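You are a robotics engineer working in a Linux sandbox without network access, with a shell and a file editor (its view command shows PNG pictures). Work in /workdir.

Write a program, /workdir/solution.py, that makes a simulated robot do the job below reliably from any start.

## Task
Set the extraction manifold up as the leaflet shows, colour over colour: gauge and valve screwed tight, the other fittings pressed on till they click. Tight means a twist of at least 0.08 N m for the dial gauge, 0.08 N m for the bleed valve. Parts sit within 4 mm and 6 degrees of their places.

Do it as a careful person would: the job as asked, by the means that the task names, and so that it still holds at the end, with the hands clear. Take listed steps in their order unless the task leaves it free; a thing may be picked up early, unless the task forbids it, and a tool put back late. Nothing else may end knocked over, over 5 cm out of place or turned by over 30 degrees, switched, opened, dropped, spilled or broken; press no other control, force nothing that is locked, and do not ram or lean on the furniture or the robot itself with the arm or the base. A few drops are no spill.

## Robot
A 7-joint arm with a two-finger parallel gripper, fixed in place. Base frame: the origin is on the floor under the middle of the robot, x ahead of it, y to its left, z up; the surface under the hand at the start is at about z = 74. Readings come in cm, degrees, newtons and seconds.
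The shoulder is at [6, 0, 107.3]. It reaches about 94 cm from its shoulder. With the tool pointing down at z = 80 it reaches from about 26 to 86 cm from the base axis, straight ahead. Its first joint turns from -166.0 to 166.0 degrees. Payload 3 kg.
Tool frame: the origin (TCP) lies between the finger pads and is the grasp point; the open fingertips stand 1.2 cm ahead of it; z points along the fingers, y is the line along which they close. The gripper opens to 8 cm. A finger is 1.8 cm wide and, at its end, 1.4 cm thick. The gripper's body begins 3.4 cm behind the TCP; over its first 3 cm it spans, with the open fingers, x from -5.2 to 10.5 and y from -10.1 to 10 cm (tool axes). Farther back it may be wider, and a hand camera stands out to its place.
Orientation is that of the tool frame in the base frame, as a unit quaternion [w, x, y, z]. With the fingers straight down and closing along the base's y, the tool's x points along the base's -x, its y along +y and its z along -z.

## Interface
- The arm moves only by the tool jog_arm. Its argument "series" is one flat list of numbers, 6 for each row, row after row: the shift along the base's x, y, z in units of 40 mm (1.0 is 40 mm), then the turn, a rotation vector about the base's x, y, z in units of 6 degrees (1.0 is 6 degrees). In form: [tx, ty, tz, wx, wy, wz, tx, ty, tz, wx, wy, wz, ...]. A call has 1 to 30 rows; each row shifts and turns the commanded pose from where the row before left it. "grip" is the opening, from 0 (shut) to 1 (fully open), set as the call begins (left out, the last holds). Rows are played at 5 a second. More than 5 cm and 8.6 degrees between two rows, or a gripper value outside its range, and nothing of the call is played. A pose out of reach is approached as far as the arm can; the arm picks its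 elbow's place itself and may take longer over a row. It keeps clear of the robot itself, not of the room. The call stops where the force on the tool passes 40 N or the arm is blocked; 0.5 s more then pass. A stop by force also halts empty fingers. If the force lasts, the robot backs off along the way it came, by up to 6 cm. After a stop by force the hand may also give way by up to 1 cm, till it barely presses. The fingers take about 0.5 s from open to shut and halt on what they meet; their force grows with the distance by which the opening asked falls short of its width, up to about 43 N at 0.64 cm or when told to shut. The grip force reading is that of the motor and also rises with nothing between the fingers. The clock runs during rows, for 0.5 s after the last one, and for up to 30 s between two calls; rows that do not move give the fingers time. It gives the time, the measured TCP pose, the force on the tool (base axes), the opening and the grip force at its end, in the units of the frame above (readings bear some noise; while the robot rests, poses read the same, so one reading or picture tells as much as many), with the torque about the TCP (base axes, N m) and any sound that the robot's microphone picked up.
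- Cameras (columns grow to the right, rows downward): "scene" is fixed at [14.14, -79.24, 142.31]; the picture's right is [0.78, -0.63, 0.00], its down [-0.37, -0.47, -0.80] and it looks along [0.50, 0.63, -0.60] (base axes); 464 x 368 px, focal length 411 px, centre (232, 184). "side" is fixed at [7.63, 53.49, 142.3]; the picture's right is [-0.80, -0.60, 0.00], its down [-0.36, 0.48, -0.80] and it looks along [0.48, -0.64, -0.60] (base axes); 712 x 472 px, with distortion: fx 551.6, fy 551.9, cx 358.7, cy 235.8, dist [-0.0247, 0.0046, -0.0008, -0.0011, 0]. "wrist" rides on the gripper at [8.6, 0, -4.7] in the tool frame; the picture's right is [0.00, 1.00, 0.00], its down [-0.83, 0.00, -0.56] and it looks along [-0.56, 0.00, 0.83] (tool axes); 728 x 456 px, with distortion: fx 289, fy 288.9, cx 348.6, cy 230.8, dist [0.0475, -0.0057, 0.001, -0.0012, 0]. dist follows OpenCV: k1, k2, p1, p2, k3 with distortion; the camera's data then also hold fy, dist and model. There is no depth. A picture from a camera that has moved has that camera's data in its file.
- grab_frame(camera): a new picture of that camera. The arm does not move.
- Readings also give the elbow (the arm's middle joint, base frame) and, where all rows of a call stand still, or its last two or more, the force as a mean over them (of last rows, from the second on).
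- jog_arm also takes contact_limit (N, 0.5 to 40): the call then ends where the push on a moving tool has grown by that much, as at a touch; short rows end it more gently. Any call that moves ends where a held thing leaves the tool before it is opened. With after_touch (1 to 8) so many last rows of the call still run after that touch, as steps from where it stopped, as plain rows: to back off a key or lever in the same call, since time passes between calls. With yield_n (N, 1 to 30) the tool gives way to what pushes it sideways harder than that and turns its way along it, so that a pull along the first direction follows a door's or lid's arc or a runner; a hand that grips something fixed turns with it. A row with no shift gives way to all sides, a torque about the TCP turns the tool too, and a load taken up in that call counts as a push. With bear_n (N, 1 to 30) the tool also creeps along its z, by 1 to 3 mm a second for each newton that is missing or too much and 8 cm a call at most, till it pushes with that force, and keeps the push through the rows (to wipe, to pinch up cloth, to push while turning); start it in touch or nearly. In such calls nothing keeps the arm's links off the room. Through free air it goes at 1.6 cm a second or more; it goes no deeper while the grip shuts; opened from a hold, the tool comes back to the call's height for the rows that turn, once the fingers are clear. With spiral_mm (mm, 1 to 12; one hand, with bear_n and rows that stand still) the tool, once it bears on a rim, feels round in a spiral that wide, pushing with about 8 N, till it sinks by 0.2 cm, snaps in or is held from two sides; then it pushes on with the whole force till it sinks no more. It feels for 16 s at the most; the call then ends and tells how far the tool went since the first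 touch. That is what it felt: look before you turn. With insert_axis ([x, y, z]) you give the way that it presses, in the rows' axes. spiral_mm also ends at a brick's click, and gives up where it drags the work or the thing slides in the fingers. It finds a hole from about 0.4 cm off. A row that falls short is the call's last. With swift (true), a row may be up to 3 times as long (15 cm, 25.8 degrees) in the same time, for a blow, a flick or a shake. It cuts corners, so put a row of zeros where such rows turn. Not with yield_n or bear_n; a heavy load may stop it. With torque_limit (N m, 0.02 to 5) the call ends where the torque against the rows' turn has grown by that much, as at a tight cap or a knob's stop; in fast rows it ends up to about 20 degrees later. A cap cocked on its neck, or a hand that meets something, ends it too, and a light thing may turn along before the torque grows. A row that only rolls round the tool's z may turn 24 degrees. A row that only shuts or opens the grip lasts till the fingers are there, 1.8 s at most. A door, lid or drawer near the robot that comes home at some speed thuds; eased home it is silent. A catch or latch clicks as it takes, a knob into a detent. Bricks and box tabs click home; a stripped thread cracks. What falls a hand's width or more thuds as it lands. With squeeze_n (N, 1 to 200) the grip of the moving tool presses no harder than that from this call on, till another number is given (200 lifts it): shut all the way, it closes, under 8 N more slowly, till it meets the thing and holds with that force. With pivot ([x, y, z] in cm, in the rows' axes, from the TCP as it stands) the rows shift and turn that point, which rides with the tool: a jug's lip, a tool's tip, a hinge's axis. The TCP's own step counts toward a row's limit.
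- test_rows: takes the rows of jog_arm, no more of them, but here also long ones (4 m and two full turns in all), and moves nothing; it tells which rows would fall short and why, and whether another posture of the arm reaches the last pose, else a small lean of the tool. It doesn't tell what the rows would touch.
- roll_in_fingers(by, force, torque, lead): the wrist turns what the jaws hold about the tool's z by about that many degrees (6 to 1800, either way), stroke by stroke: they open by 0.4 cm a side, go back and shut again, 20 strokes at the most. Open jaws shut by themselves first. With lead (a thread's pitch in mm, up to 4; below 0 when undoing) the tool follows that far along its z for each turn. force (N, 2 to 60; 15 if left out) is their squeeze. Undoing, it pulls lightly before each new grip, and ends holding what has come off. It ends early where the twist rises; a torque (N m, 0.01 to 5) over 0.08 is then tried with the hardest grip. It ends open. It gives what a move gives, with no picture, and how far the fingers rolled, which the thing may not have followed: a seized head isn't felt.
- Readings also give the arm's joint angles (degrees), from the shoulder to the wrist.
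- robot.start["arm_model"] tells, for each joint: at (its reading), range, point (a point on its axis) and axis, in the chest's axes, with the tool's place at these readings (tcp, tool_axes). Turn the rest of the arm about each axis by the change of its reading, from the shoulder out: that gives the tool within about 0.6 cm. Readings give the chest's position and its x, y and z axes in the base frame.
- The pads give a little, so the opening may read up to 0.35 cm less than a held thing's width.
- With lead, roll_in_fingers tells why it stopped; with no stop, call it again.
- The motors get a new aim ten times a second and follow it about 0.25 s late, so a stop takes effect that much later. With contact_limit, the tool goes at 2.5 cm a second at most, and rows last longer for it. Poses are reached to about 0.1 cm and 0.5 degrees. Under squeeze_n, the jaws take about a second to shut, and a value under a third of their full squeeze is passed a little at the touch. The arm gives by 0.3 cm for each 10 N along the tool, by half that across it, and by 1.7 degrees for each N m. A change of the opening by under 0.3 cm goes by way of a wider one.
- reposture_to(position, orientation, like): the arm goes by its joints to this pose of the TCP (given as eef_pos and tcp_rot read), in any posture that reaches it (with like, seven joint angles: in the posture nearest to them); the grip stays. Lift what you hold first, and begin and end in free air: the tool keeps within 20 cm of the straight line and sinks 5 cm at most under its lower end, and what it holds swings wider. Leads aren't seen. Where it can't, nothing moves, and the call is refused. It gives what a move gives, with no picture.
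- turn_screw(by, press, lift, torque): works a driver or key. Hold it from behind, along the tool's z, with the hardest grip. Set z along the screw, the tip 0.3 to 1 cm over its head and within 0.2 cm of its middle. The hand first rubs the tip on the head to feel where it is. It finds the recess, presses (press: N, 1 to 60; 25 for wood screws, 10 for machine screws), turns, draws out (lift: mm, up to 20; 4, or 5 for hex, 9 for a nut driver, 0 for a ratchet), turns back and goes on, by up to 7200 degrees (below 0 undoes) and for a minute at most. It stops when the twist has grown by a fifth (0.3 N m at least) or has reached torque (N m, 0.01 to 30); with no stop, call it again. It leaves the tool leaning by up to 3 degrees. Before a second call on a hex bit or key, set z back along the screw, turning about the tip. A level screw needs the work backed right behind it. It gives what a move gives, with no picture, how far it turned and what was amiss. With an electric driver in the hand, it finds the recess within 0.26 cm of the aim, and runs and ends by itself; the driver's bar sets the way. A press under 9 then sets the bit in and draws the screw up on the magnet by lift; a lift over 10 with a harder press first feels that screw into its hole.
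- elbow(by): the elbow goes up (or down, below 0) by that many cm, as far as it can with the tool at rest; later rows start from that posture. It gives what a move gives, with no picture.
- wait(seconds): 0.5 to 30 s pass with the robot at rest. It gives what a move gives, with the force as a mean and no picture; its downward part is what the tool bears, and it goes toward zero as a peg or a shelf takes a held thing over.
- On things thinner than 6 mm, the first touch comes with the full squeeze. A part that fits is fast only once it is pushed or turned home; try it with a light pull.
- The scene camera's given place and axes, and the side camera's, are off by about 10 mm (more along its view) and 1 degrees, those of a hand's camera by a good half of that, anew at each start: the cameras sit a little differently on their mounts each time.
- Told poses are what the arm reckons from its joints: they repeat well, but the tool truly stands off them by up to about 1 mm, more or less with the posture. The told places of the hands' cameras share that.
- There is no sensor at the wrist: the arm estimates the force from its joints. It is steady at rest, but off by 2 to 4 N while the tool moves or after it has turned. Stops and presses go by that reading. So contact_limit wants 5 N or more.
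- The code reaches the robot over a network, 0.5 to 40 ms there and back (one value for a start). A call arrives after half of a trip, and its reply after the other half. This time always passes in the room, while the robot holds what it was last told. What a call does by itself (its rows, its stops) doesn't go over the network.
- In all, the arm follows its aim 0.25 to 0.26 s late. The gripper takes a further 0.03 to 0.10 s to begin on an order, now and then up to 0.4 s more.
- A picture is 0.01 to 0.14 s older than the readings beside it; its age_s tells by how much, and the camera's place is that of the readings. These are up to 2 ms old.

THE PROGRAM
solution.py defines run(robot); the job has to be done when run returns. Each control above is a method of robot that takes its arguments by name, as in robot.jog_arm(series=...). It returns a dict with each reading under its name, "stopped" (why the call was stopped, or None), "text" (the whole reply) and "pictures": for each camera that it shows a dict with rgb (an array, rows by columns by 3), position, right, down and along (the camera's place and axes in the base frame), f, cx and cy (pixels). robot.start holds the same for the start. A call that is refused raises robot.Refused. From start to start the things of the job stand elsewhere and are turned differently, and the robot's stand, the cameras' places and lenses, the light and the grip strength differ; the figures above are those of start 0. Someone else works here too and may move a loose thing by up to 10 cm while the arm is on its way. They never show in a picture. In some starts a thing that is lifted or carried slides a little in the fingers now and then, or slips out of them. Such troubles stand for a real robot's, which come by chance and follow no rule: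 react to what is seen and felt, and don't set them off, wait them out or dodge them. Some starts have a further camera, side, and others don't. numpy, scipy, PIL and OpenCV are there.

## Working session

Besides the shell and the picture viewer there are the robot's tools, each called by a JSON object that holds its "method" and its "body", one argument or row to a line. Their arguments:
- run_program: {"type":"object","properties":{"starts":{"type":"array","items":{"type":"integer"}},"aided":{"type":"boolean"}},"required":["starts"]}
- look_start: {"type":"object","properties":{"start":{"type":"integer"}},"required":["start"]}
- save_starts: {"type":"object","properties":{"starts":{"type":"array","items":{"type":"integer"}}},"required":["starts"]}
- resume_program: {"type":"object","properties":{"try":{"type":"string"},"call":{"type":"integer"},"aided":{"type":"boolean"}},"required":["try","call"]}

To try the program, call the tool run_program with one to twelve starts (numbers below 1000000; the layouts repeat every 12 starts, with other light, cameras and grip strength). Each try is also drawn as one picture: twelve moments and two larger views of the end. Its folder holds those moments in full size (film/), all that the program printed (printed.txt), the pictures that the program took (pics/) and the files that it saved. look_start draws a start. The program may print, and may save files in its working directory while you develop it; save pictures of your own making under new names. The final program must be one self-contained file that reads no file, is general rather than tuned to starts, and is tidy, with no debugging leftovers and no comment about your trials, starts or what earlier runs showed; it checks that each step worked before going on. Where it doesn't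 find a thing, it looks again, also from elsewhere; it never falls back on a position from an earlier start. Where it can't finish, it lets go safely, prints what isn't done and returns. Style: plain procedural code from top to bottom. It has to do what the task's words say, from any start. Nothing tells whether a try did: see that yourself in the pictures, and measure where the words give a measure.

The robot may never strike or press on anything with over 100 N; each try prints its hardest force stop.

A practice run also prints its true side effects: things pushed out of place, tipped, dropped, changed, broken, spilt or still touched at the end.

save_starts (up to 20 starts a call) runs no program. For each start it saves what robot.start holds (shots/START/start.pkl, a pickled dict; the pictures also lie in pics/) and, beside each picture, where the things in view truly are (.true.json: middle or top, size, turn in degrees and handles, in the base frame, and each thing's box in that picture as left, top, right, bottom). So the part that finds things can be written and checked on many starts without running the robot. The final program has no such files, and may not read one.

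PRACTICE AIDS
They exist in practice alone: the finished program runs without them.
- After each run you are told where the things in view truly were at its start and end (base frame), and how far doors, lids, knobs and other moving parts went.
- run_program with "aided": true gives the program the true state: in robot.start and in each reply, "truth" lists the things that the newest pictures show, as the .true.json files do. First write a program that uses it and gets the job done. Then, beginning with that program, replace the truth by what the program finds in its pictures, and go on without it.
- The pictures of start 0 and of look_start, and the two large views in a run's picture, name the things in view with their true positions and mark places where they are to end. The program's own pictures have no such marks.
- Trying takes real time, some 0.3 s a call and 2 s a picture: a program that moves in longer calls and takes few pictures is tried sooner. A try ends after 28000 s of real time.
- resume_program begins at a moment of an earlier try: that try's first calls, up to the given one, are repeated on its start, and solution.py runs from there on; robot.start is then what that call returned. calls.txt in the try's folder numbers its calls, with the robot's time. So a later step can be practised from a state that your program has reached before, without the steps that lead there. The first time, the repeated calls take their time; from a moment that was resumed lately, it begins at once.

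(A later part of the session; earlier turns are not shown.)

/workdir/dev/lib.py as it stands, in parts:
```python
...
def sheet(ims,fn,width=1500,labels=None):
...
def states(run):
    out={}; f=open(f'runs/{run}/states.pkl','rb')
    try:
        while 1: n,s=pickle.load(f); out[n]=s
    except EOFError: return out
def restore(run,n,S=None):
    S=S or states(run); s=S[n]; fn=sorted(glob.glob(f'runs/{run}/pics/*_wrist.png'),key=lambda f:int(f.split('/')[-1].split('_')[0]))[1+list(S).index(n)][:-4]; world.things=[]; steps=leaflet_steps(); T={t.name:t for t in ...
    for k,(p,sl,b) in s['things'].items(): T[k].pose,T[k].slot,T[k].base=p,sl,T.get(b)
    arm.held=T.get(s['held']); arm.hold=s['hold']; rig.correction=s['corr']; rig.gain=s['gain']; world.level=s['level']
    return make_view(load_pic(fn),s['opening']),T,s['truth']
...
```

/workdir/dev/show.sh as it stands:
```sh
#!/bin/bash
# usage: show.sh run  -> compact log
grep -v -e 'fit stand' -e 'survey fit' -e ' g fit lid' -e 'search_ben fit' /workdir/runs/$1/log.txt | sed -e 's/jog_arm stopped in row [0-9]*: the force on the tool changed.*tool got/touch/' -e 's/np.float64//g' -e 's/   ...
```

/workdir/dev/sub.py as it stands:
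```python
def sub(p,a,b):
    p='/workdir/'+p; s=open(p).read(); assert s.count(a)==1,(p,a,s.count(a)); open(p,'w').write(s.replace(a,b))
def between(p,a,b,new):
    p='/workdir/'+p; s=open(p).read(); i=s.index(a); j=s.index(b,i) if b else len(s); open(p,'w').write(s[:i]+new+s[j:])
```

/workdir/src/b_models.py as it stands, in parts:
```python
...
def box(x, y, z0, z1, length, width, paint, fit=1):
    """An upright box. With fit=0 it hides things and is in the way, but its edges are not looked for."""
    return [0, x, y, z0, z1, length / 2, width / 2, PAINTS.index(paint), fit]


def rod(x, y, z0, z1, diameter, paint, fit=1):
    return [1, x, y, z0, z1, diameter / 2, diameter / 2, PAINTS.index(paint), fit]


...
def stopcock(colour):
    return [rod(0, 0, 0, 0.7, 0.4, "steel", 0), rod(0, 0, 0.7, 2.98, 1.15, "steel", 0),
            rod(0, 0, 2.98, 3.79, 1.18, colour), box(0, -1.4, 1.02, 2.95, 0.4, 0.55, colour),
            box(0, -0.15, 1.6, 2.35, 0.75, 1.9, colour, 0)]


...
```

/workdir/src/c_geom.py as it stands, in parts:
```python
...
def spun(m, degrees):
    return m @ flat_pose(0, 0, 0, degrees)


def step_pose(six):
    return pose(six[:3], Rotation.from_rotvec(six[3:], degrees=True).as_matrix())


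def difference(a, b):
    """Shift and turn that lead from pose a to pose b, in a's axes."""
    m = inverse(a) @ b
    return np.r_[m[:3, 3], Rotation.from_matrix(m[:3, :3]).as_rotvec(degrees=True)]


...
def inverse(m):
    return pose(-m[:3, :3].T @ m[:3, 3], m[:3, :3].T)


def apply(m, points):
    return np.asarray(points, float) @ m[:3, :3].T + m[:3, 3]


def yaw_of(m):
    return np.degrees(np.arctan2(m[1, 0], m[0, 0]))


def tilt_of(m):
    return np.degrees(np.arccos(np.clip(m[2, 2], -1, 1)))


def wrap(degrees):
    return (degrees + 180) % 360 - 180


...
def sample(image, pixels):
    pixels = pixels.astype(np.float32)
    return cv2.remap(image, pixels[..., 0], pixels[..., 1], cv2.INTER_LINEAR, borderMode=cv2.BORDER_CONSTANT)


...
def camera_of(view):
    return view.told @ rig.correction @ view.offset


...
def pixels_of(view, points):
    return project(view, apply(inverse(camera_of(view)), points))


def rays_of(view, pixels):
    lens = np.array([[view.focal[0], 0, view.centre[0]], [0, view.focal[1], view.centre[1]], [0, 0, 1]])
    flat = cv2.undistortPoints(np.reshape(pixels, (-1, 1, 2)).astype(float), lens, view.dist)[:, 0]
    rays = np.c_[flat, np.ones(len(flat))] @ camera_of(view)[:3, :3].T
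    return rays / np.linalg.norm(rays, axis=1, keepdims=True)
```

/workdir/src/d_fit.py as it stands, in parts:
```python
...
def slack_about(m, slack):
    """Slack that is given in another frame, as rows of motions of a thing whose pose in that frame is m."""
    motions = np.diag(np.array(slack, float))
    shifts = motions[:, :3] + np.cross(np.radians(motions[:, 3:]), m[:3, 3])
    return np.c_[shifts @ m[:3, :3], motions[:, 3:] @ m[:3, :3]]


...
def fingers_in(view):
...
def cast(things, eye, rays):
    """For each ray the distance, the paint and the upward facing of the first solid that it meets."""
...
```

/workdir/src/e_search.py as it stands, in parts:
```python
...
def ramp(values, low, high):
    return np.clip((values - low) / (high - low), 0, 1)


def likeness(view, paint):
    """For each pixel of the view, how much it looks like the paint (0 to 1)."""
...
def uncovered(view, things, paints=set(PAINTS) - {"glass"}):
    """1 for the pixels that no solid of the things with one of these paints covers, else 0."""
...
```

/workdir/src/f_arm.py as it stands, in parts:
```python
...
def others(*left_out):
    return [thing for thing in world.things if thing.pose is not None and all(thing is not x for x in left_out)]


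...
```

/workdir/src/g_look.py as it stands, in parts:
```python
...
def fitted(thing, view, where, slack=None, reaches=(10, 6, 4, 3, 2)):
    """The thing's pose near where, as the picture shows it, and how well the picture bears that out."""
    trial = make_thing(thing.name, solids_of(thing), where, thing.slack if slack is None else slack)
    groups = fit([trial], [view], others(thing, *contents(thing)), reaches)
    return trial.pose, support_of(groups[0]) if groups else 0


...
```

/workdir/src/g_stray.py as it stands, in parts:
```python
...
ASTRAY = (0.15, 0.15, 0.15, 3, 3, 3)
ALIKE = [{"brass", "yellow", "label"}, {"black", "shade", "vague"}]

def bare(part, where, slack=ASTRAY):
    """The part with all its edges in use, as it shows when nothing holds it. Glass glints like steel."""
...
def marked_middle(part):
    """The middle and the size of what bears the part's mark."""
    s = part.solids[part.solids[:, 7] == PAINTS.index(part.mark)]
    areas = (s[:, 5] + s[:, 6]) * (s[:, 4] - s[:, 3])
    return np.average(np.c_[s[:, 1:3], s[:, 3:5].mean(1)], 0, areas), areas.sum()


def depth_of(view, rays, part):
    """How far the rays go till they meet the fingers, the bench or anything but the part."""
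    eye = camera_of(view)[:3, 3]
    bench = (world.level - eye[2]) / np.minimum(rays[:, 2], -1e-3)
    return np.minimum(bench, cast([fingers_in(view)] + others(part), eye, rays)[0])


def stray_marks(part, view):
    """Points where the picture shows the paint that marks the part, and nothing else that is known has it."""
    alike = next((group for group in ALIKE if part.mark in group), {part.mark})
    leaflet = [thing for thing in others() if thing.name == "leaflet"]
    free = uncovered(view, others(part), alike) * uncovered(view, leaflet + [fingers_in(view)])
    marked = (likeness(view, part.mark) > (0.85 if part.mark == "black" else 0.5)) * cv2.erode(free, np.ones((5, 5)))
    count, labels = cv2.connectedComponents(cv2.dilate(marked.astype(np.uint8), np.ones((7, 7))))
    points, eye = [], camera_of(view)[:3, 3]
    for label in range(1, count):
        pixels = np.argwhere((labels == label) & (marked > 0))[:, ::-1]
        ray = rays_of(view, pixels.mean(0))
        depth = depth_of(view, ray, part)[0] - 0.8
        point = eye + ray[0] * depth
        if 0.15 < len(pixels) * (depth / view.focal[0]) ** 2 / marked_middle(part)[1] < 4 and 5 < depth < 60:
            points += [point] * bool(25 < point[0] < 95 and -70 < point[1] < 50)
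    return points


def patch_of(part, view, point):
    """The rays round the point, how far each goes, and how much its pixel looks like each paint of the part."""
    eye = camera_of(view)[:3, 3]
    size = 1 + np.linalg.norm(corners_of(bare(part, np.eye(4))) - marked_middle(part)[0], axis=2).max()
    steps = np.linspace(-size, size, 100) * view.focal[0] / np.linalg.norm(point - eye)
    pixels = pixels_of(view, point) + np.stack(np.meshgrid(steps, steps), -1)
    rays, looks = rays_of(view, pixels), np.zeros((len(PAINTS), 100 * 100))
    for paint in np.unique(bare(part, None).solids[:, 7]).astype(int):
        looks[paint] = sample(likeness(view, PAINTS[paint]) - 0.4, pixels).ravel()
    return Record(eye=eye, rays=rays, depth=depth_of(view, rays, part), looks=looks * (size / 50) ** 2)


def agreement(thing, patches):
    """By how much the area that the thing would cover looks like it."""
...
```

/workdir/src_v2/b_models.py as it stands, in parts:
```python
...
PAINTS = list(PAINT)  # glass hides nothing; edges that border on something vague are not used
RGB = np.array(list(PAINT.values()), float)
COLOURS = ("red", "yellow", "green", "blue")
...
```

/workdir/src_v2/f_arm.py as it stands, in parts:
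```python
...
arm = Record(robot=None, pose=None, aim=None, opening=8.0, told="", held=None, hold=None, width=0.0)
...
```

```bash
cd /workdir && for r in 13 19 21; do echo == $r; dev/show.sh 022_start$r 170 | tail -n 14; done; ls runs/022_start13; cat runs/022_start13/printed.txt; cat dev/t28.py
```

```text
== 13
[431|831] check_seat fit green cartridge 0.95 d [-0.02 -0.01 -0.01 0.13 0.37 -0. ] 
[431|831] mount blue cartridge
[431|831] grasp heading -15 lean 0 room 1.88 ((90.00000000000001), 0.3)
[433|836] still_ther fit blue cartridge 1.00 d [ 0.01 -0.01 -0. -0.06 0.02 -0. ] 
[435|843] still_ther fit blue cartridge 0.98 d [ 0.01 -0.04 0.01 -0.45 -0.12 -0. ] 
[440|849] pick fit blue cartridge 0.92 d [-0.06 -0.11 0.03 -0.78 0.01 0.07] 
[441|850] picked w 1.44
[444|855] stays fit lid 0.94 d [-0.01 -0.01 -0.01 -0.01 -0.01 0.08] err [ 0.01 -0.01 -0.09] yaw 0.4 tilt 0.3/0
[446|858] bring fit blue cartridge 0.88 d [-0.02 -0.12 0.03 -0.91 0. 0.03] 
[446|858] stays fit lid 0.82 d [ 0.03 0.04 0. -0.03 0.04 0.02] err [ 0.05 0.03 -0.09] yaw 0.4 tilt 0.4/0
[448|862] touch ['heard: snap'] F [-0.5, 2.3, 2.5] w 1.44 []
[448|862] sink -0.0 lateral [0.04 0.08]
[452|866] check_seat fit blue cartridge 0.89 d [-0.04 -0. 0.03 0.1 0.02 0.02] 
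[453|866] end cpu 84.873172671
== 19
[455|885] touch [] F [-0.4, -1.5, -0.4] w 1.43 []
[455|885] ! bring blue cartridge the hand met something on its way
[458|888] stays fit lid 0.91 d [ 0.02 0.01 -0.01 -0.01 -0.02 0. ] err [-0.04 0.04 -0.02] yaw 0.0 tilt 0.3/0
[459|892] touch [] F [-1.3, 0.7, 1.1] w 1.43 []
[459|892] ! bring blue cartridge the hand met something on its way
[462|896] stays fit lid 0.97 d [-0.03 -0.02 0.01 -0.01 -0. -0.03] err [-0.07 0.02 -0.01] yaw -0.0 tilt 0.3/0
[464|900] bring fit blue cartridge 0.28 d [-0.01 -0.02 0.11 -0.23 -0. -0.01] 
[464|900] bring fit blue cartridge 0.01 d [-0.06 -0.06 -0.2 -0.55 0. -0. ] 
[464|900] bring fit blue cartridge 0.02 d [-0.09 -0.07 -0.17 -0.58 0. 0. ] 
[464|900] bring fit blue cartridge 0.29 d [ 0.02 -0.01 -0.21 -0.12 0. 0. ] 
[464|900] stays fit lid 0.85 d [ 0.01 0.02 0.03 -0.02 0.02 0.03] err [-0.06 0.05 0.02] yaw 0.0 tilt 0.4/0
[466|904] sink -0.19 lateral [ 0.04 -0.03]
[467|906] ! mount blue cartridge the blue cartridge could not be put in its place
[469|908] end cpu 80.332196954
== 21
[428|712] check_seat fit green cartridge 0.94 d [-0.01 -0.01 -0.04 0.62 0.11 -0.01] 
[428|712] mount blue cartridge
[428|712] grasp heading -8 lean 0 room 1.88 ((90.00000000000001), 0.3)
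[430|717] still_ther fit blue cartridge 1.00 d [ 0.15 0.13 0. -1.55 1.62 0. ] 
[432|724] still_ther fit blue cartridge 1.00 d [-0.14 -0.12 0.02 -1.07 1.24 -0. ] 
[437|730] pick fit blue cartridge 0.78 d [-0.09 -0.29 0.03 -2.58 0.01 0.01] 
[438|731] picked w 1.44
[441|736] stays fit lid 0.97 d [ 0.04 0.04 -0.06 -0.02 -0.05 0.03] err [ 0.23 0.04 -0.17] yaw -0.6 tilt 0.2/0
[443|740] bring fit blue cartridge 0.62 d [-0.03 -0.38 0.03 -3.46 0. 0.01] 
[443|740] stays fit lid 0.92 d [-0.03 -0.03 0.05 -0.03 0.01 -0.04] err [ 0.2 0.02 -0.12] yaw -0.6 tilt 0.3/0
[445|743] jog_arm None ['heard: snap'] F [-1.5, 1.2, 10.5] w 1.44 []
[445|743] sink -0.01 lateral [0.06 0.01]
[449|746] check_seat fit blue cartridge 0.97 d [-0.01 -0.01 -0.03 0.35 0.13 -0.01] 
[450|748] end cpu 75.126452837
calls.txt
film
film.png
log.txt
pics
printed.txt
solution.py
states.pkl
Once more: the right stopper slipped out of the fingers.
Once more: lost.
Once more: lost.
SKIP right stopper
import sys; sys.path.insert(0,'dev')
import lib
from lib import *
for yel in ((185,155,25),(160,130,22),(140,112,20)):
    RGB[PAINTS.index('yellow')]=yel; res={}
    for s in (12,14,16,18,20,22):
        run=f'022_start{s}'; S=states(run); ks=list(S)
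        for name in ('yellow stopcock','yellow tube','yellow cartridge'):
            h=[n for n in ks if S[n]['held']==name]; i=ks.index(h[0])
            for tag,n in (('slot',ks[i-1]),('hand',h[0]),('hand',h[-1])):
                v,T,tr=restore(run,n,S); t=T[name]
                p,sup=fitted(t,v,t.pose,slack_about(arm.hold,(0.06,0.1,0.4,0.05,2,3)) if tag=='hand' else None); res.setdefault((name,tag),[]).append(sup)
    print(yel,{k[0][7:11]+k[1]:(round(np.mean(v),2),round(min(v),2)) for k,v in res.items()})
```

```bash
cd /workdir && cat > dev/t30.py <<'E'
import sys; sys.path.insert(0,'dev')
from lib import *
run='022_start13'; S=states(run); ks=list(S)
h=[n for n in ks if S[n]['held']=='right stopper']; print(h); i=ks.index(h[-1])
ims=[]
for n in ks[i+1:i+9]:
    v,T,tr=restore(run,n,S); print(n,[(t['centre'],t['tilt'],t['yaw']) for t in tr.get('stopper',[])])
    ims.append(np.clip(v.image[::-1,::-1,::-1]*1.15,0,255).astype(np.uint8))
sheet(ims[:4],'o.png',labels=ks[i+1:i+9])
E
python3 dev/t30.py
```

```text
[276, 278]
281 [([53.1, -3.4, 88.4], 0, 175.0), ([54.5, -46.3, 76.6], 90, -101.0)]
283 [([53.1, -3.4, 88.4], 0, 175.0), ([54.5, -46.3, 76.6], 90, -101.0)]
285 [([53.1, -3.4, 88.4], 0, 175.0), ([54.5, -46.3, 76.6], 90, -101.0)]
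287 [([53.1, -3.4, 88.4], 0, 175.0), ([54.5, -46.3, 76.6], 90, -101.0)]
292 [([53.1, -3.4, 88.4], 0, 175.0), ([54.5, -46.3, 76.6], 90, -101.0)]
294 [([53.1, -3.4, 88.4], 0, 175.0), ([54.5, -46.3, 76.6], 90, -101.0)]
296 [([53.1, -3.4, 88.4], 0, 175.0), ([54.5, -46.3, 76.6], 90, -101.0)]
298 [([53.1, -3.4, 88.4], 0, 175.0), ([54.5, -46.3, 76.6], 90, -101.0)]
```

View /workdir/o.png

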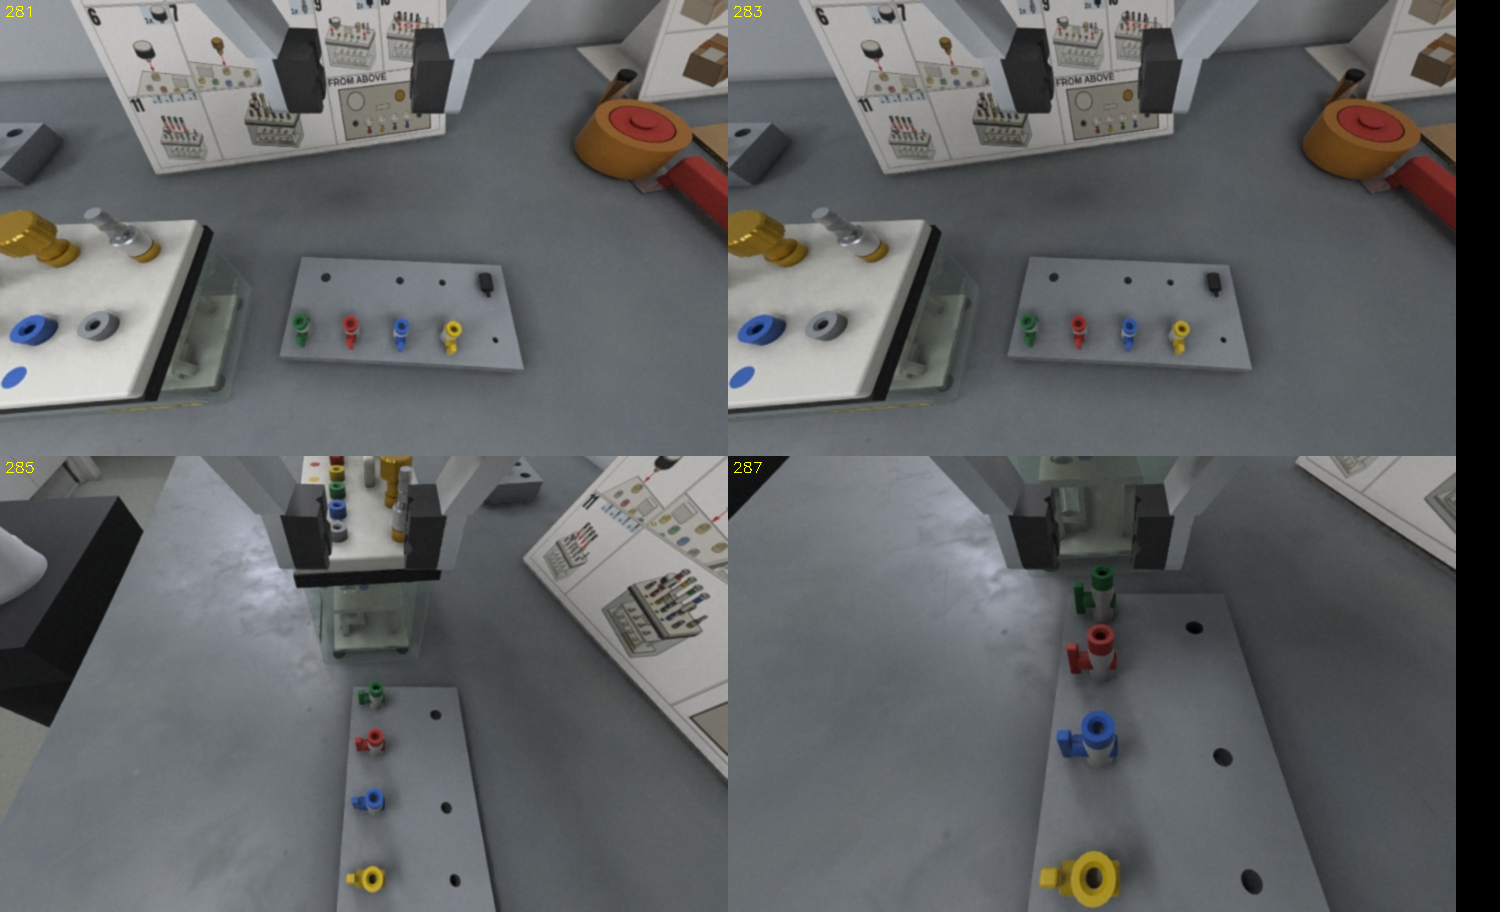

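```bash
cd /workdir && python3 - <<'E'
import sys; sys.path.insert(0,'dev')
from sub import *
between('src/g_stray.py','def stray_marks','def patch_of','''def stray_marks(part, view):
    """Points where the picture shows the paint that marks the part, and nothing else that is known has it."""
    alike = next((group for group in ALIKE if part.mark in group), {part.mark})
    leaflet = [thing for thing in others() if thing.name == "leaflet"]
    free = uncovered(view, others(part), alike) * uncovered(view, leaflet + [fingers_in(view)])
    marked = likeness(view, part.mark) > (0.99 if part.mark == "black" else 0.5)
    marked = (marked * cv2.erode(free, np.ones((3, 3)))).astype(np.uint8)
    marked = cv2.morphologyEx(marked, cv2.MORPH_OPEN, np.ones((3, 3)))
    count, labels = cv2.connectedComponents(cv2.dilate(marked, np.ones((7, 7))))
    points, eye = [], camera_of(view)[:3, 3]
    for label in range(1, count):
        pixels = np.argwhere((labels == label) & (marked > 0))[:, ::-1]
        ray = rays_of(view, pixels.mean(0))
        depth = depth_of(view, ray, part)[0] - 0.8
        point, scale = eye + ray[0] * depth, depth / view.focal[0]
        share = len(pixels) * scale ** 2 / marked_middle(part)[1]
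        compact = np.linalg.norm(pixels.std(0)) * scale < 2.2
        if 0.12 < share < 4 and compact and 5 < depth < 60 and 25 < point[0] < 95 and -70 < point[1] < 50:
            points.append(point)
    return points


''')
sub('src/g_stray.py','{"black", "shade", "vague"}','{"black", "shade"}')
E
cat > dev/t31.py <<'E'
import sys; sys.path.insert(0,'dev')
from lib import *
ims=[]
for s in (12,13,15,16,18,21,22):
    run=f'022_start{s}'; S=states(run); ks=list(S)
    for name in ('gauge','valve','right stopper','red stopcock','yellow stopcock','green tube','blue cartridge'):
        h=[n for n in ks if S[n]['held']==name]
        if not h: continue
        i=ks.index(h[0]); out=[]
        for n in (ks[i-2],ks[i+1]):
            v,T,tr=restore(run,n,S); p=T[name]; 
            ms=stray_marks(p,v); true=apply(p.pose,marked_middle(p)[0])
            hit=[m for m in ms if np.linalg.norm(np.subtract(*pixels_of(v,np.array([m,true]))))<12]
            out.append((len(hit),[m.round(0).tolist() for m in ms if not any(m is x for x in hit)]))
        print(s,name,out[0][0],out[0][1],out[1][1])
E
python3 dev/t31.py
```

```text
12 gauge 0 [] [[73.0, -67.0, 74.0]]
12 valve 1 [] []
12 right stopper 1 [] [[48.0, -35.0, 77.0]]
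12 red stopcock 1 [] [[58.0, -38.0, 75.0]]
12 yellow stopcock 1 [] [[47.0, -32.0, 75.0], [50.0, -35.0, 77.0], [50.0, -32.0, 78.0]]
12 green tube 1 [] []
12 blue cartridge 0 [] []
13 gauge 0 [[53.0, -18.0, 76.0], [60.0, -17.0, 74.0]] [[54.0, -21.0, 74.0], [49.0, -18.0, 77.0]]
13 valve 1 [] []
13 right stopper 1 [[52.0, -28.0, 77.0], [53.0, -29.0, 77.0], [79.0, -39.0, 74.0]] [[52.0, -33.0, 77.0], [54.0, -49.0, 75.0], [79.0, -30.0, 74.0]]
13 red stopcock 1 [] [[51.0, -20.0, 74.0], [55.0, -20.0, 74.0], [54.0, -15.0, 76.0]]
13 yellow stopcock 1 [] [[49.0, -28.0, 74.0], [53.0, -31.0, 76.0]]
13 green tube 1 [] []
13 blue cartridge 1 [] []
15 gauge 0 [] []
15 valve 1 [] []
15 right stopper 1 [[56.0, -17.0, 76.0], [57.0, -17.0, 76.0], [61.0, -19.0, 74.0], [68.0, -69.0, 74.0]] [[71.0, -67.0, 74.0]]
15 red stopcock 1 [] [[47.0, -17.0, 74.0], [51.0, -18.0, 74.0]]
15 yellow stopcock 1 [] [[45.0, -28.0, 76.0], [49.0, -29.0, 76.0], [48.0, -27.0, 79.0]]
15 green tube 1 [] []
15 blue cartridge 0 [] []
16 gauge 0 [] []
16 valve 1 [] []
16 right stopper 1 [] [[73.0, -67.0, 74.0]]
16 red stopcock 1 [] []
16 yellow stopcock 1 [] [[47.0, -27.0, 74.0], [51.0, -30.0, 76.0], [50.0, -28.0, 79.0]]
16 green tube 1 [] []
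16 blue cartridge 0 [] []
18 gauge 0 [] []
18 valve 1 [] []
18 right stopper 1 [] []
18 red stopcock 1 [] [[64.0, -36.0, 74.0]]
18 yellow stopcock 1 [] [[52.0, -36.0, 77.0], [55.0, -36.0, 77.0], [54.0, -33.0, 78.0]]
18 green tube 1 [] []
18 blue cartridge 0 [] []
21 gauge 0 [[80.0, 8.0, 75.0]] []
21 valve 1 [[67.0, -32.0, 74.0]] [[68.0, -32.0, 74.0]]
21 right stopper 1 [[53.0, -17.0, 76.0], [55.0, -15.0, 76.0], [57.0, -18.0, 76.0]] []
21 red stopcock 1 [] [[50.0, -17.0, 74.0], [53.0, -20.0, 76.0], [52.0, -18.0, 79.0]]
21 yellow stopcock 1 [[67.0, -30.0, 74.0]] [[46.0, -28.0, 76.0], [50.0, -29.0, 76.0], [68.0, -30.0, 74.0]]
21 green tube 1 [] []
21 blue cartridge 1 [] []
22 gauge 0 [[42.0, -17.0, 77.0]] []
22 valve 1 [] []
22 right stopper 1 [[57.0, -18.0, 88.0]] [[58.0, -20.0, 74.0], [59.0, -16.0, 76.0]]
22 red stopcock 1 [] [[52.0, -16.0, 74.0]]
22 yellow stopcock 1 [] [[35.0, -18.0, 74.0], [40.0, -19.0, 76.0], [38.0, -18.0, 79.0]]
22 green tube 1 [] []
22 blue cartridge 1 [] []
```

```bash
cd /workdir && cat > dev/t32.py <<'E'
import sys; sys.path.insert(0,'dev')
from lib import *
ims=[];lab=[]
def both(v,c,r):
    px=pixels_of(v,c); x,y=px.round().astype(int); 
    im=np.clip(v.image[...,::-1]*1.15,0,255).astype(np.uint8)
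    tone=np.log((v.image+10)/(RGB[0]+10)).mean(2); m=np.zeros_like(im); m[tone<-0.4]=(255,0,0); m[tone<-0.5]=(0,255,0); m[tone<-0.6]=(0,255,255); m[tone<-0.7]=(255,255,255)
    f=lambda a:cv2.resize(cv2.getRectSubPix(a,(2*r,2*r),(float(x),float(y)))[::-1,::-1],(180,180))
    return np.hstack([f(im),f(m)])
for s in (12,13,15,16,18,21,22):
    run=f'022_start{s}'; S=states(run); ks=list(S)
    for name in ('gauge','right stopper'):
        h=[n for n in ks if S[n]['held']==name]; i=ks.index(h[0])
        v,T,tr=restore(run,ks[i-2],S); p=T[name]; ims.append(both(v,apply(p.pose,marked_middle(p)[0]),50)); lab.append(s)
run='022_start21'; S=states(run); ks=list(S); h=[n for n in ks if S[n]['held']=='gauge']; i=ks.index(h[-1])
for n in ks[i+1:i+7]:
    v,T,tr=restore(run,n,S); ims.append(both(v,np.array(tr['gauge'][0]['centre']),50)); lab.append(n); print(n,tr['gauge'][0]['centre'],stray_marks(T['gauge'],v))
run='022_start13'; S=states(run)
for n in (281,285):
    v,T,tr=restore(run,n,S); print(stray_marks(T['right stopper'],v))
sheet(ims,'o.png',labels=lab)
E
python3 dev/t32.py
```

```text
194 [64.7, -31.6, 75.9] [array([ 54.245, -24.709,  74.68 ]), array([ 64.456, -31.628,  74.562])]
196 [64.7, -31.6, 75.9] [array([ 53.591, -24.438,  74.685]), array([ 64.514, -31.564,  74.562])]
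198 [64.7, -31.6, 75.9] [array([ 64.227, -32.042,  74.498])]
200 [64.7, -31.6, 75.9] [array([ 56.493, -20.958,  74.397]), array([ 57.111, -17.806,  75.976])]
205 [64.7, -31.6, 75.9] [array([ 64.232, -31.189,  74.303])]
207 [64.7, -31.6, 75.9] [array([ 53.373, -16.719,  75.729]), array([ 64.209, -31.773,  74.408]), array([ 74.109, -67.901,  74.184])]
[array([ 51.801, -18.126,  75.941]), array([ 51.194, -19.812,  88.436]), array([ 54.562, -46.324,  76.696]), array([ 68.462, -68.227,  74.375]), array([ 75.824, -68.375,  74.343])]
[array([ 79.019, -36.295,  74.437]), array([ 78.572, -30.481,  74.425]), array([ 78.103, -24.669,  74.405]), array([ 55.685, -20.933,  74.524]), array([ 52.24 , -18.199,  76.325])]
```

View /workdir/o.png

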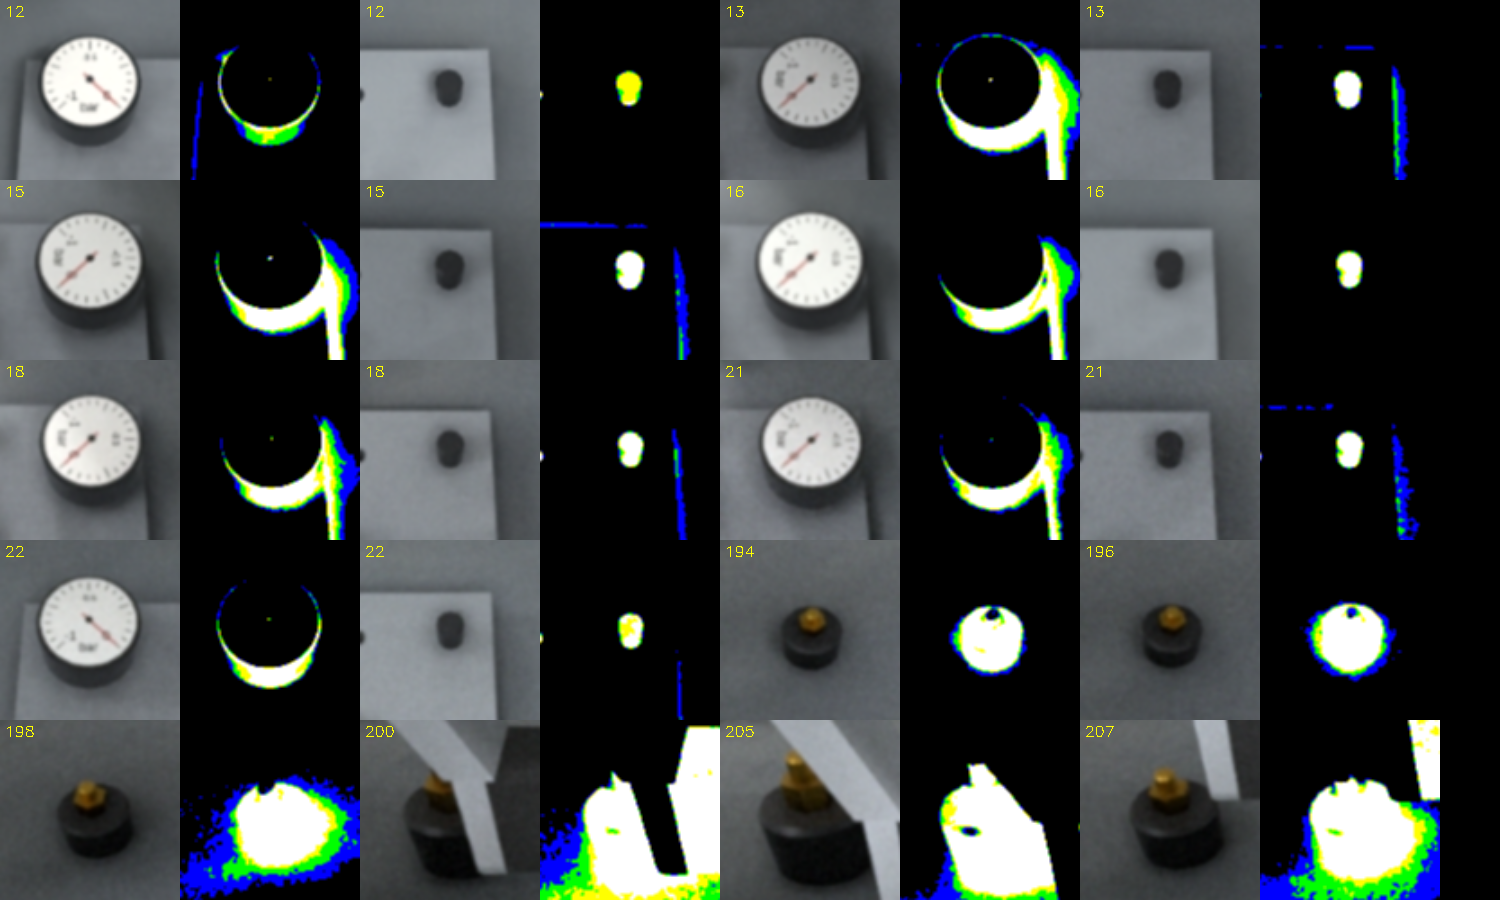

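```bash
cd /workdir && python3 - <<'E'
import sys; sys.path.insert(0,'dev')
from sub import *
sub('src/g_stray.py','''def stray_marks(part, view):''','''def mark_likeness(view, paint):
    """Black must also be darker than what lies round it, which a soft shadow is not."""
    if paint != "black":
        return likeness(view, paint)
    grey = np.clip(view.image.mean(2) + 10, 1, 255)
    return likeness(view, paint) * ramp(grey / cv2.medianBlur(grey.astype(np.uint8), 151), 0.8, 0.5)


def stray_marks(part, view):''')
sub('src/g_stray.py','''likeness(view, part.mark) > (0.99 if part.mark == "black" else 0.5)''','''mark_likeness(view, part.mark) > (0.65 if part.mark == "black" else 0.5)''')
sub('src/g_stray.py','''sample(likeness(view, PAINTS[paint]) - 0.4''','''sample(mark_likeness(view, PAINTS[paint]) - 0.4''')
sub('src/g_stray.py','''25 < point[0] < 95 and -70 < point[1] < 50''','''25 < point[0] < 92 and -60 < point[1] < 45''')
E
python3 dev/t32.py; python3 dev/t31.py | grep -e gauge -e stopper
cat > dev/t33.py <<'E'
import sys; sys.path.insert(0,'dev')
from lib import *
import glob
for run in sorted(glob.glob('runs/02[0-3]*')):
    run=run[5:]; S=states(run); ks=list(S); out=[]
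    for name in ('red stopcock','yellow stopcock','green stopcock'):
        h=[n for n in ks if S[n]['held']==name]
        if not h: continue
        d=[]
        for n in h:
            s=S[n]; t=s['truth'].get(name)
            if t: d.append(round(wrap(t[0]['yaw']-yaw_of(s['things'][name][0]))))
        g=inverse(S[h[0]]['hold'])
        out.append(f"{name[0]}({round(np.degrees(np.arctan2(-g[1,1],-g[0,1])))},{round(180-tilt_of(g))}){d}")
    print(run,*out)
E
python3 dev/t33.py
```

```text
194 [64.7, -31.6, 75.9] [array([ 53.4  , -24.44 ,  74.686]), array([ 64.48 , -31.671,  74.562])]
196 [64.7, -31.6, 75.9] [array([ 53.09 , -24.309,  74.688]), array([ 64.485, -31.689,  74.561])]
198 [64.7, -31.6, 75.9] [array([ 64.457, -31.935,  74.495])]
200 [64.7, -31.6, 75.9] [array([ 64.729, -30.79 ,  74.331])]
205 [64.7, -31.6, 75.9] [array([ 64.31 , -31.269,  74.302])]
207 [64.7, -31.6, 75.9] [array([ 64.587, -31.734,  74.402])]
[array([ 51.869, -18.116,  75.941]), array([ 51.199, -19.81 ,  88.436]), array([ 51.324, -20.482,  88.051]), array([ 54.565, -46.328,  76.696])]
[array([ 58.203, -43.804,  74.672]), array([ 58.559, -41.931,  74.672]), array([ 52.331, -14.326,  87.763])]
12 gauge 0 [[54.0, -33.0, 77.0], [82.0, -10.0, 74.0]] []
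12 right stopper 1 [] [[48.0, -35.0, 77.0]]
13 gauge 0 [] [[49.0, -18.0, 77.0]]
13 right stopper 1 [[52.0, -28.0, 77.0]] [[52.0, -33.0, 77.0]]
15 gauge 0 [[57.0, -19.0, 88.0]] []
15 right stopper 1 [] []
16 gauge 0 [] []
16 right stopper 1 [] []
18 gauge 0 [] []
18 right stopper 1 [] [[54.0, -37.0, 77.0], [54.0, -41.0, 77.0]]
21 gauge 0 [[80.0, 8.0, 75.0]] []
21 right stopper 1 [] []
22 gauge 0 [[42.0, -17.0, 77.0]] []
22 right stopper 1 [[57.0, -18.0, 88.0]] [[41.0, -26.0, 77.0], [39.0, -22.0, 77.0], [40.0, -22.0, 77.0]]
020_start1
020_start2
020_start3
020_start5
021_start5 r(90,0)[0, 0, 0, 0] y(90,0)[0, 0, 0, 0] g(90,0)[0, 0, 0, 0]
022_start12 r(0,0)[0, 1, 1, 1] y(90,0)[0, 0, 0, 0] g(90,0)[0, 0, 0, 0]
022_start13 r(90,0)[0, 0, 0, 0] y(90,0)[0, 0, -1, 0] g(90,14)[-3, -3, -3, -3]
022_start14 r(0,0)[-1, 0, 0, 0] y(90,0)[0, 0, 0, 0] g(90,0)[1, 1, 1, 1]
022_start15 r(90,0)[0, 0, 0, 0] y(90,0)[0, 0, 0, 0] g(90,0)[0, 0, 0, 0]
022_start16 r(0,0)[0, 0, 0, 0] y(90,0)[0, 0, 0, 0] g(90,0)[0, 0, 1, 0]
022_start17 r(90,0)[0, 0, 0, 0] y(90,0)[0, 0, 0, 0] g(90,7)[1, 1, 2, 2]
022_start18 r(0,0)[0, 0, 26, 25] y(90,0)[0, 0, 0, 0] g(90,0)[0, 0, 0, -30]
022_start19 r(0,0)[0, 0, 0, 0] y(90,0)[0, 0, 0, 0] g(90,0)[42]
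022_start20 r(0,0)[-1, -1, 0, 0] y(90,0)[-1, -1, 0, 0] g(90,0)[1, 1, 1, 1]
022_start21 r(90,0)[1, 1, 1, 1] y(90,0)[1, 1, 1, 1] g(90,14)[1, 1, 0, 0]
022_start22 r(0,0)[0, -1, 0, 0] y(90,0)[-1, -1, -1, -1] g(90,0)[1, 0, 0, -27]
022_start23 r(0,0)[0, 0, 0, 0] y(90,0)[0, 0, 0, 0] g(90,0)[0, 0, 0, 0]
023_start12 r(90,0)[0, 0, 0, 0, 1, 1, -3, -3, -10, -10, -16, -16, -23, -23, -30, -30, -35, -35] y(90,0)[0, 0, -1, 0, 0, 0, 0, 0]
```

```bash
cd /workdir && cat > dev/t34.py <<'E'
import sys; sys.path.insert(0,'dev')
from lib import *
ims=[];lab=[]
for run,name,idx in (('023_start12','red stopcock',(0,8,12,16)),('023_start12','yellow stopcock',(0,)),('022_start18','green stopcock',(2,3)),('022_start22','green stopcock',(3,)),('022_start18','red stopcock',(1,3))):
    S=states(run); ks=list(S); h=[n for n in ks if S[n]['held']==name]
    for i in idx:
        v,T,tr=restore(run,h[i],S); p=T[name]; d=wrap(tr[name][0]['yaw']-yaw_of(p.pose))
        x,y=pixels_of(v,apply(p.pose,(0,-0.4,2.2)))
        im=np.clip(v.image[...,::-1]*1.3,0,255).astype(np.uint8)
        ims.append(cv2.resize(cv2.getRectSubPix(im,(150,150),(float(x),float(y)))[::-1,::-1],(300,300),interpolation=cv2.INTER_CUBIC)); lab.append(f'{run[-2:]} {d:.0f} w{v.opening}')
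sheet(ims,'o.png',labels=lab)
E
python3 dev/t34.py
```

```text
(no output)
```

View /workdir/o.png

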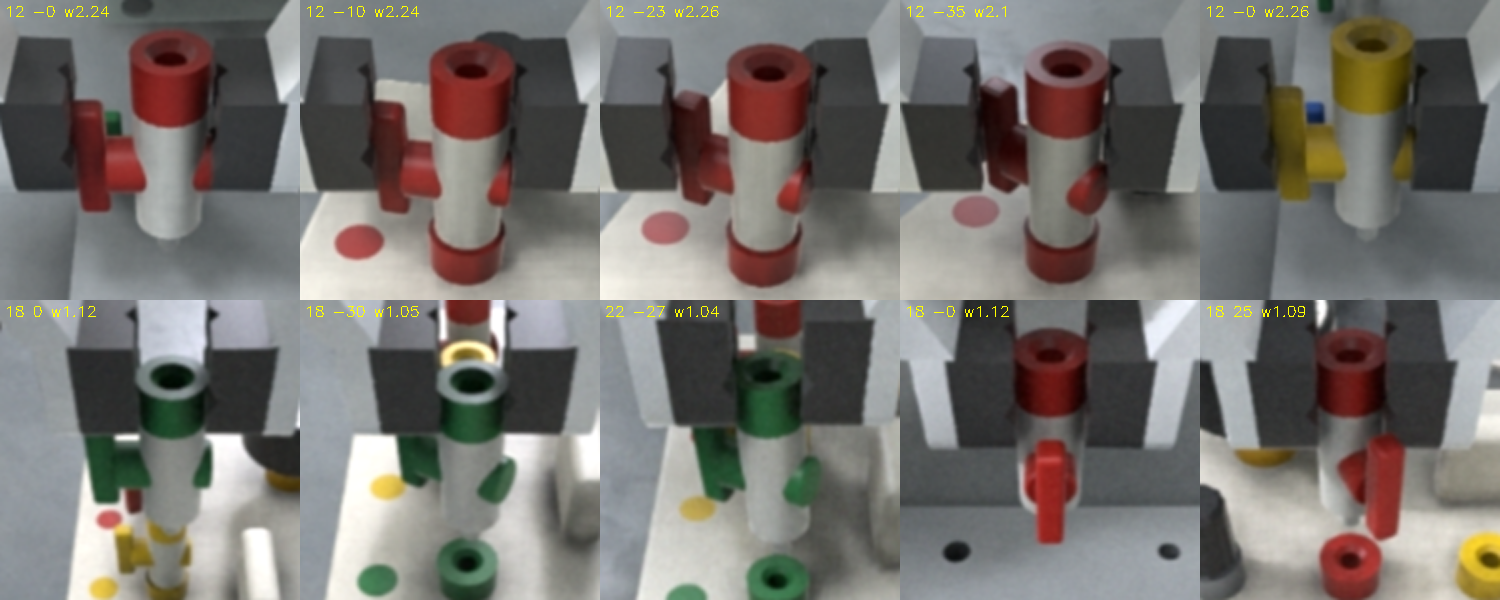

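```bash
cd /workdir && python3 - <<'E'
import sys; sys.path.insert(0,'dev')
from sub import *
between('src/b_models.py','def stopcock','def tube','''def stopcock(colour):
    plug = [box(0, -0.22, 1.98 - h, 1.98 + h, width, 1.88, colour, 0) for width, h in ((0.82, 0.22), (0.5, 0.4))]
    return [rod(0, 0, 0, 0.7, 0.4, "steel", 0), rod(0, 0, 0.7, 2.98, 1.15, "steel", 0),
            rod(0, 0, 2.98, 3.79, 1.18, colour), box(0, -1.4, 1.02, 2.95, 0.4, 0.55, colour)] + plug


''')
E
cat > dev/t35.py <<'E'
import sys,time; sys.path.insert(0,'dev')
from lib import *
import glob
def lever_pose(part, view):
    patch = patch_of(part, view, apply(part.pose, marked_middle(part)[0]))
    patch.looks[PAINTS.index("steel")] = 0
    def score(where): return agreement(bare(part, where), [patch])
    where = max((spun(part.pose, spin) for spin in range(-180, 180, 15)), key=score)
    for size in (1,1,0.5,0.5,0.25):
        for motion in np.diag((0.1, 0.1, 0.15, 0, 0, 8))[[2,0,1,5]] * size:
            where = max((where @ step_pose(k * motion) for k in (0, 1, -1)), key=score)
    return where
res=[]
for run in sorted(glob.glob('runs/02[1-3]*')):
    run=run[5:]; S=states(run); ks=list(S); out=[]
    for name in ('red stopcock','yellow stopcock','green stopcock'):
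        h=[n for n in ks if S[n]['held']==name]
        if len(h)==4: h=[h[0],h[-1]]
        else: h=h[::2]
        d=[]
        for n in h:
            v,T,tr=restore(run,n,S); p=T[name]; t=wrap(tr[name][0]['yaw']-yaw_of(p.pose)); t0=time.time()
            w=lever_pose(p,v); a=difference(p.pose,w)[5]; t1=time.time()-t0
            sl=slack_about(arm.hold,(0.06, 0.1, 0.4, 0.05, 2, 3)); w2,s=fitted(p,v,w,sl); b=difference(p.pose,w2)[5]
            d.append(f'{t:.0f}:{a:.0f}/{b:.0f}'); res.append((t,a,b))
        out.append(name[0]+' '+' '.join(d))
    print(run[4:],*out,sep=' | ')
res=np.array(res); print(t1,(res[:,1:]-res[:,:1]).std(0),abs(res[:,1:]-res[:,:1]).max(0))
E
python3 dev/t35.py
```

```text
start5 | r 0:0/2 -0:0/1 | y 0:-2/-2 -0:-4/-4 | g 0:-4/-3 -0:-2/-2
start12 | r -0:0/-0 1:0/1 | y -0:-2/-2 -0:0/-1 | g -0:0/0 -0:-2/-1
start13 | r -0:0/-0 0:0/0 | y -0:-4/-3 -0:0/-1 | g -3:-6/-5 -3:-10/-8
start14 | r -1:0/-0 -0:0/-0 | y 0:0/0 0:-2/-2 | g 1:-6/-6 1:-6/-6
start15 | r 0:-4/-3 0:-4/-3 | y 0:-4/-3 0:-4/-3 | g 0:-6/-5 0:-4/-2
start16 | r 0:0/-0 0:0/0 | y 0:4/4 0:-4/-5 | g 0:-4/-3 0:-15/-14
start17 | r 0:0/0 -0:0/0 | y 0:0/0 -0:0/0 | g 1:0/1 2:-6/-4
start18 | r -0:0/0 25:30/30 | y -0:-2/-2 0:-4/-3 | g -0:-6/-5 -30:-32/-32
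start19 | r 0:-2/-2 -0:0/-0 | y 0:-4/-3 0:0/0 | g 42:92/91
start20 | r -1:0/-0 -0:0/0 | y -1:0/0 -0:0/0 | g 1:-6/-5 1:-6/-6
start21 | r 1:3/3 1:3/2 | y 1:0/-0 1:0/0 | g 1:-3/-0 0:-8/-7
start22 | r 0:0/-1 -0:0/-0 | y -1:0/0 -1:2/2 | g 1:-4/-3 -27:-32/-32
start23 | r -0:0/-0 0:0/0 | y -0:0/0 0:0/1 | g -0:-9/-10 0:-7/-7
start12 | r -0:4/3 -0:2/2 1:0/1 -3:-2/-2 -10:-8/-8 -16:-14/-16 -23:-20/-22 -30:-29/-30 -35:-34/-36 | y -0:-1/-1 -1:0/-1 -0:0/-0 -0:4/4 | g 
0.4340217113494873 [6.326 6.08 ] [49.58  48.685]
```

```bash
cd /workdir && cat > dev/t36.py <<'E'
import sys; sys.path.insert(0,'dev')
from lib import *
ims=[];lab=[]
for run,name,idx in (('022_start16','green stopcock',(0,3)),('022_start23','green stopcock',(0,3)),('022_start15','yellow stopcock',(0,)),('022_start15','red stopcock',(3,)),('023_start12','red stopcock',(0,)),('022_start13','green stopcock',(3,))):
    S=states(run); ks=list(S); h=[n for n in ks if S[n]['held']==name]
    for i in idx:
        v,T,tr=restore(run,h[i],S); p=T[name]; d=wrap(tr[name][0]['yaw']-yaw_of(p.pose))
        x,y=pixels_of(v,apply(p.pose,(0,-0.4,2.2)))
        im=np.clip(v.image[...,::-1]*1.3,0,255).astype(np.uint8)
        lk=(likeness(v,p.mark)*255).astype(np.uint8); lk=np.dstack([lk]*3)
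        yy,xx=np.mgrid[0:im.shape[0],0:im.shape[1]]; m=(abs(xx-x)<60)&(abs(yy-y)<60)
        dep,pa,_=cast([bare(p,p.pose),fingers_in(v)],camera_of(v)[:3,3],rays_of(v,np.c_[xx[m],yy[m]])); lk[m,2]=255*(np.isfinite(dep)&(pa==PAINTS.index(p.mark)))
        f=lambda a:cv2.resize(cv2.getRectSubPix(a,(120,120),(float(x),float(y)))[::-1,::-1],(240,240),interpolation=cv2.INTER_CUBIC)
        ims.append(np.hstack([f(im),f(lk)])); lab.append(f'{run[-2:]} {d:.0f} w{v.opening}')
sheet(ims,'o.png',labels=lab)
E
python3 dev/t36.py
```

```text
(no output)
```

View /workdir/o.png

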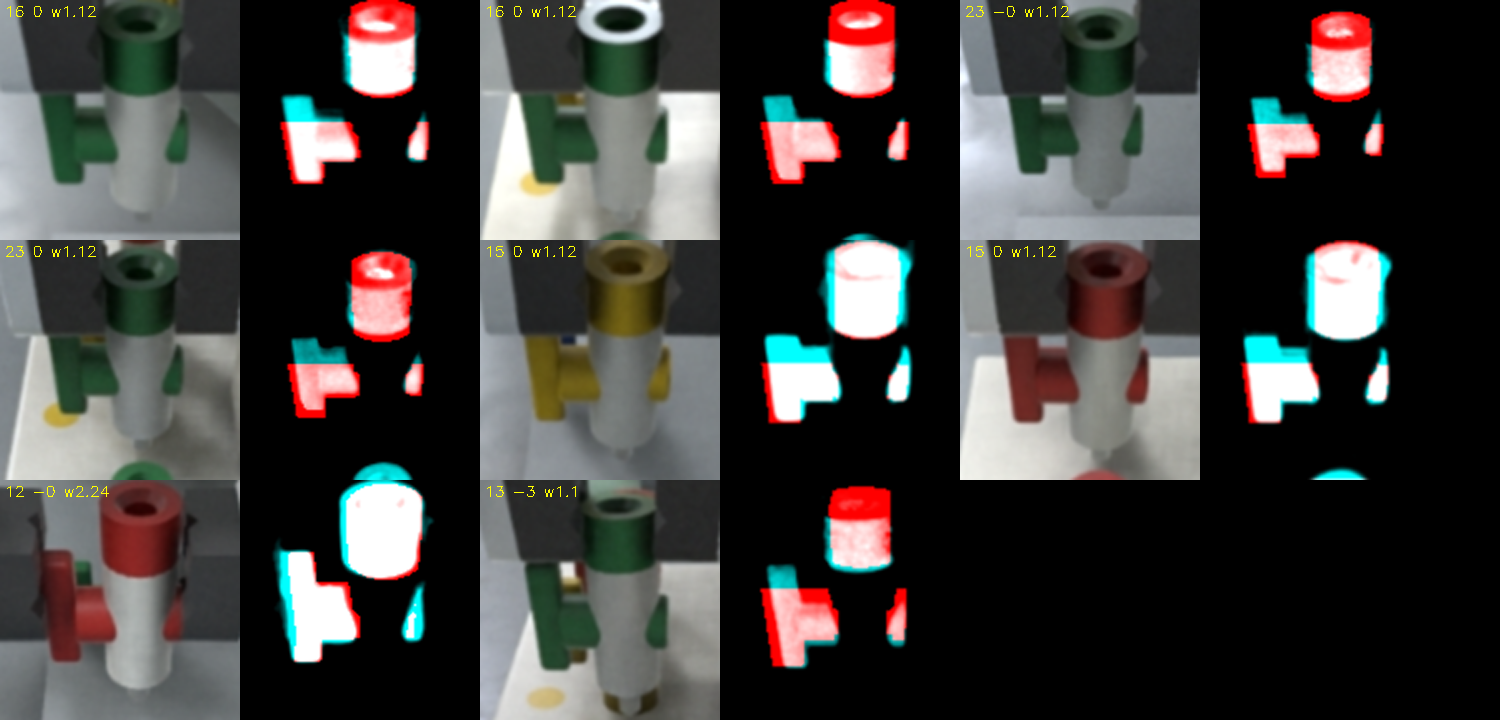

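```bash
cd /workdir && python3 - <<'E'
import sys; sys.path.insert(0,'dev')
from sub import *
sub('src/g_stray.py','''        looks[paint] = sample(mark_likeness(view, PAINTS[paint]) - 0.4, pixels).ravel()
''','''        like = sample(mark_likeness(view, PAINTS[paint]), pixels).ravel()
        full = np.median(np.r_[like[like > 0.25], 1]) if PAINTS[paint] in COLOURS else 0.8
        looks[paint] = np.minimum(like / full, 1.2) - 0.5
''')
E
python3 dev/t35.py
```

```text
start5 | r 0:0/2 -0:0/1 | y 0:-2/-1 -0:-2/-2 | g 0:-2/-1 -0:-2/-2
start12 | r -0:0/-0 1:0/1 | y -0:0/-0 -0:0/-1 | g -0:0/1 -0:-6/-6
start13 | r -0:-4/-3 0:-4/-3 | y -0:-4/-3 -0:-4/-5 | g -3:-6/-5 -3:-10/-8
start14 | r -1:0/-0 -0:0/-0 | y 0:0/0 0:-2/-2 | g 1:-6/-6 1:-6/-6
start15 | r 0:0/-0 0:-2/-1 | y 0:-6/-5 0:-4/-3 | g 0:-4/-2 0:-4/-2
start16 | r 0:0/-0 0:0/0 | y 0:0/1 0:-2/-3 | g 0:-6/-6 0:-8/-8
start17 | r 0:0/0 -0:0/0 | y 0:0/0 -0:-4/-4 | g 1:0/1 2:-6/-4
start18 | r -0:0/0 25:30/30 | y -0:-2/-2 0:-2/-1 | g -0:-4/-3 -30:-32/-32
start19 | r 0:-2/-2 -0:0/-0 | y 0:-4/-3 0:0/0 | g 42:104/103
start20 | r -1:0/-0 -0:0/0 | y -1:0/0 -0:0/0 | g 1:-6/-5 1:-6/-6
start21 | r 1:-4/-2 1:-4/-2 | y 1:0/-0 1:0/0 | g 1:-3/-0 0:-8/-7
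start22 | r 0:0/-1 -0:0/-0 | y -1:-4/-3 -1:0/0 | g 1:-4/-3 -27:-32/-32
start23 | r -0:0/-0 0:0/-0 | y -0:-4/-3 0:0/1 | g -0:-9/-10 0:-7/-6
start12 | r -0:2/2 -0:0/1 1:0/1 -3:0/-1 -10:-8/-8 -16:-14/-16 -23:-20/-22 -30:-29/-30 -35:-34/-36 | y -0:-1/-1 -1:0/-1 -0:0/-0 -0:-2/-3 | g 
0.4089031219482422 [7.264 7.045] [61.58  60.838]
```

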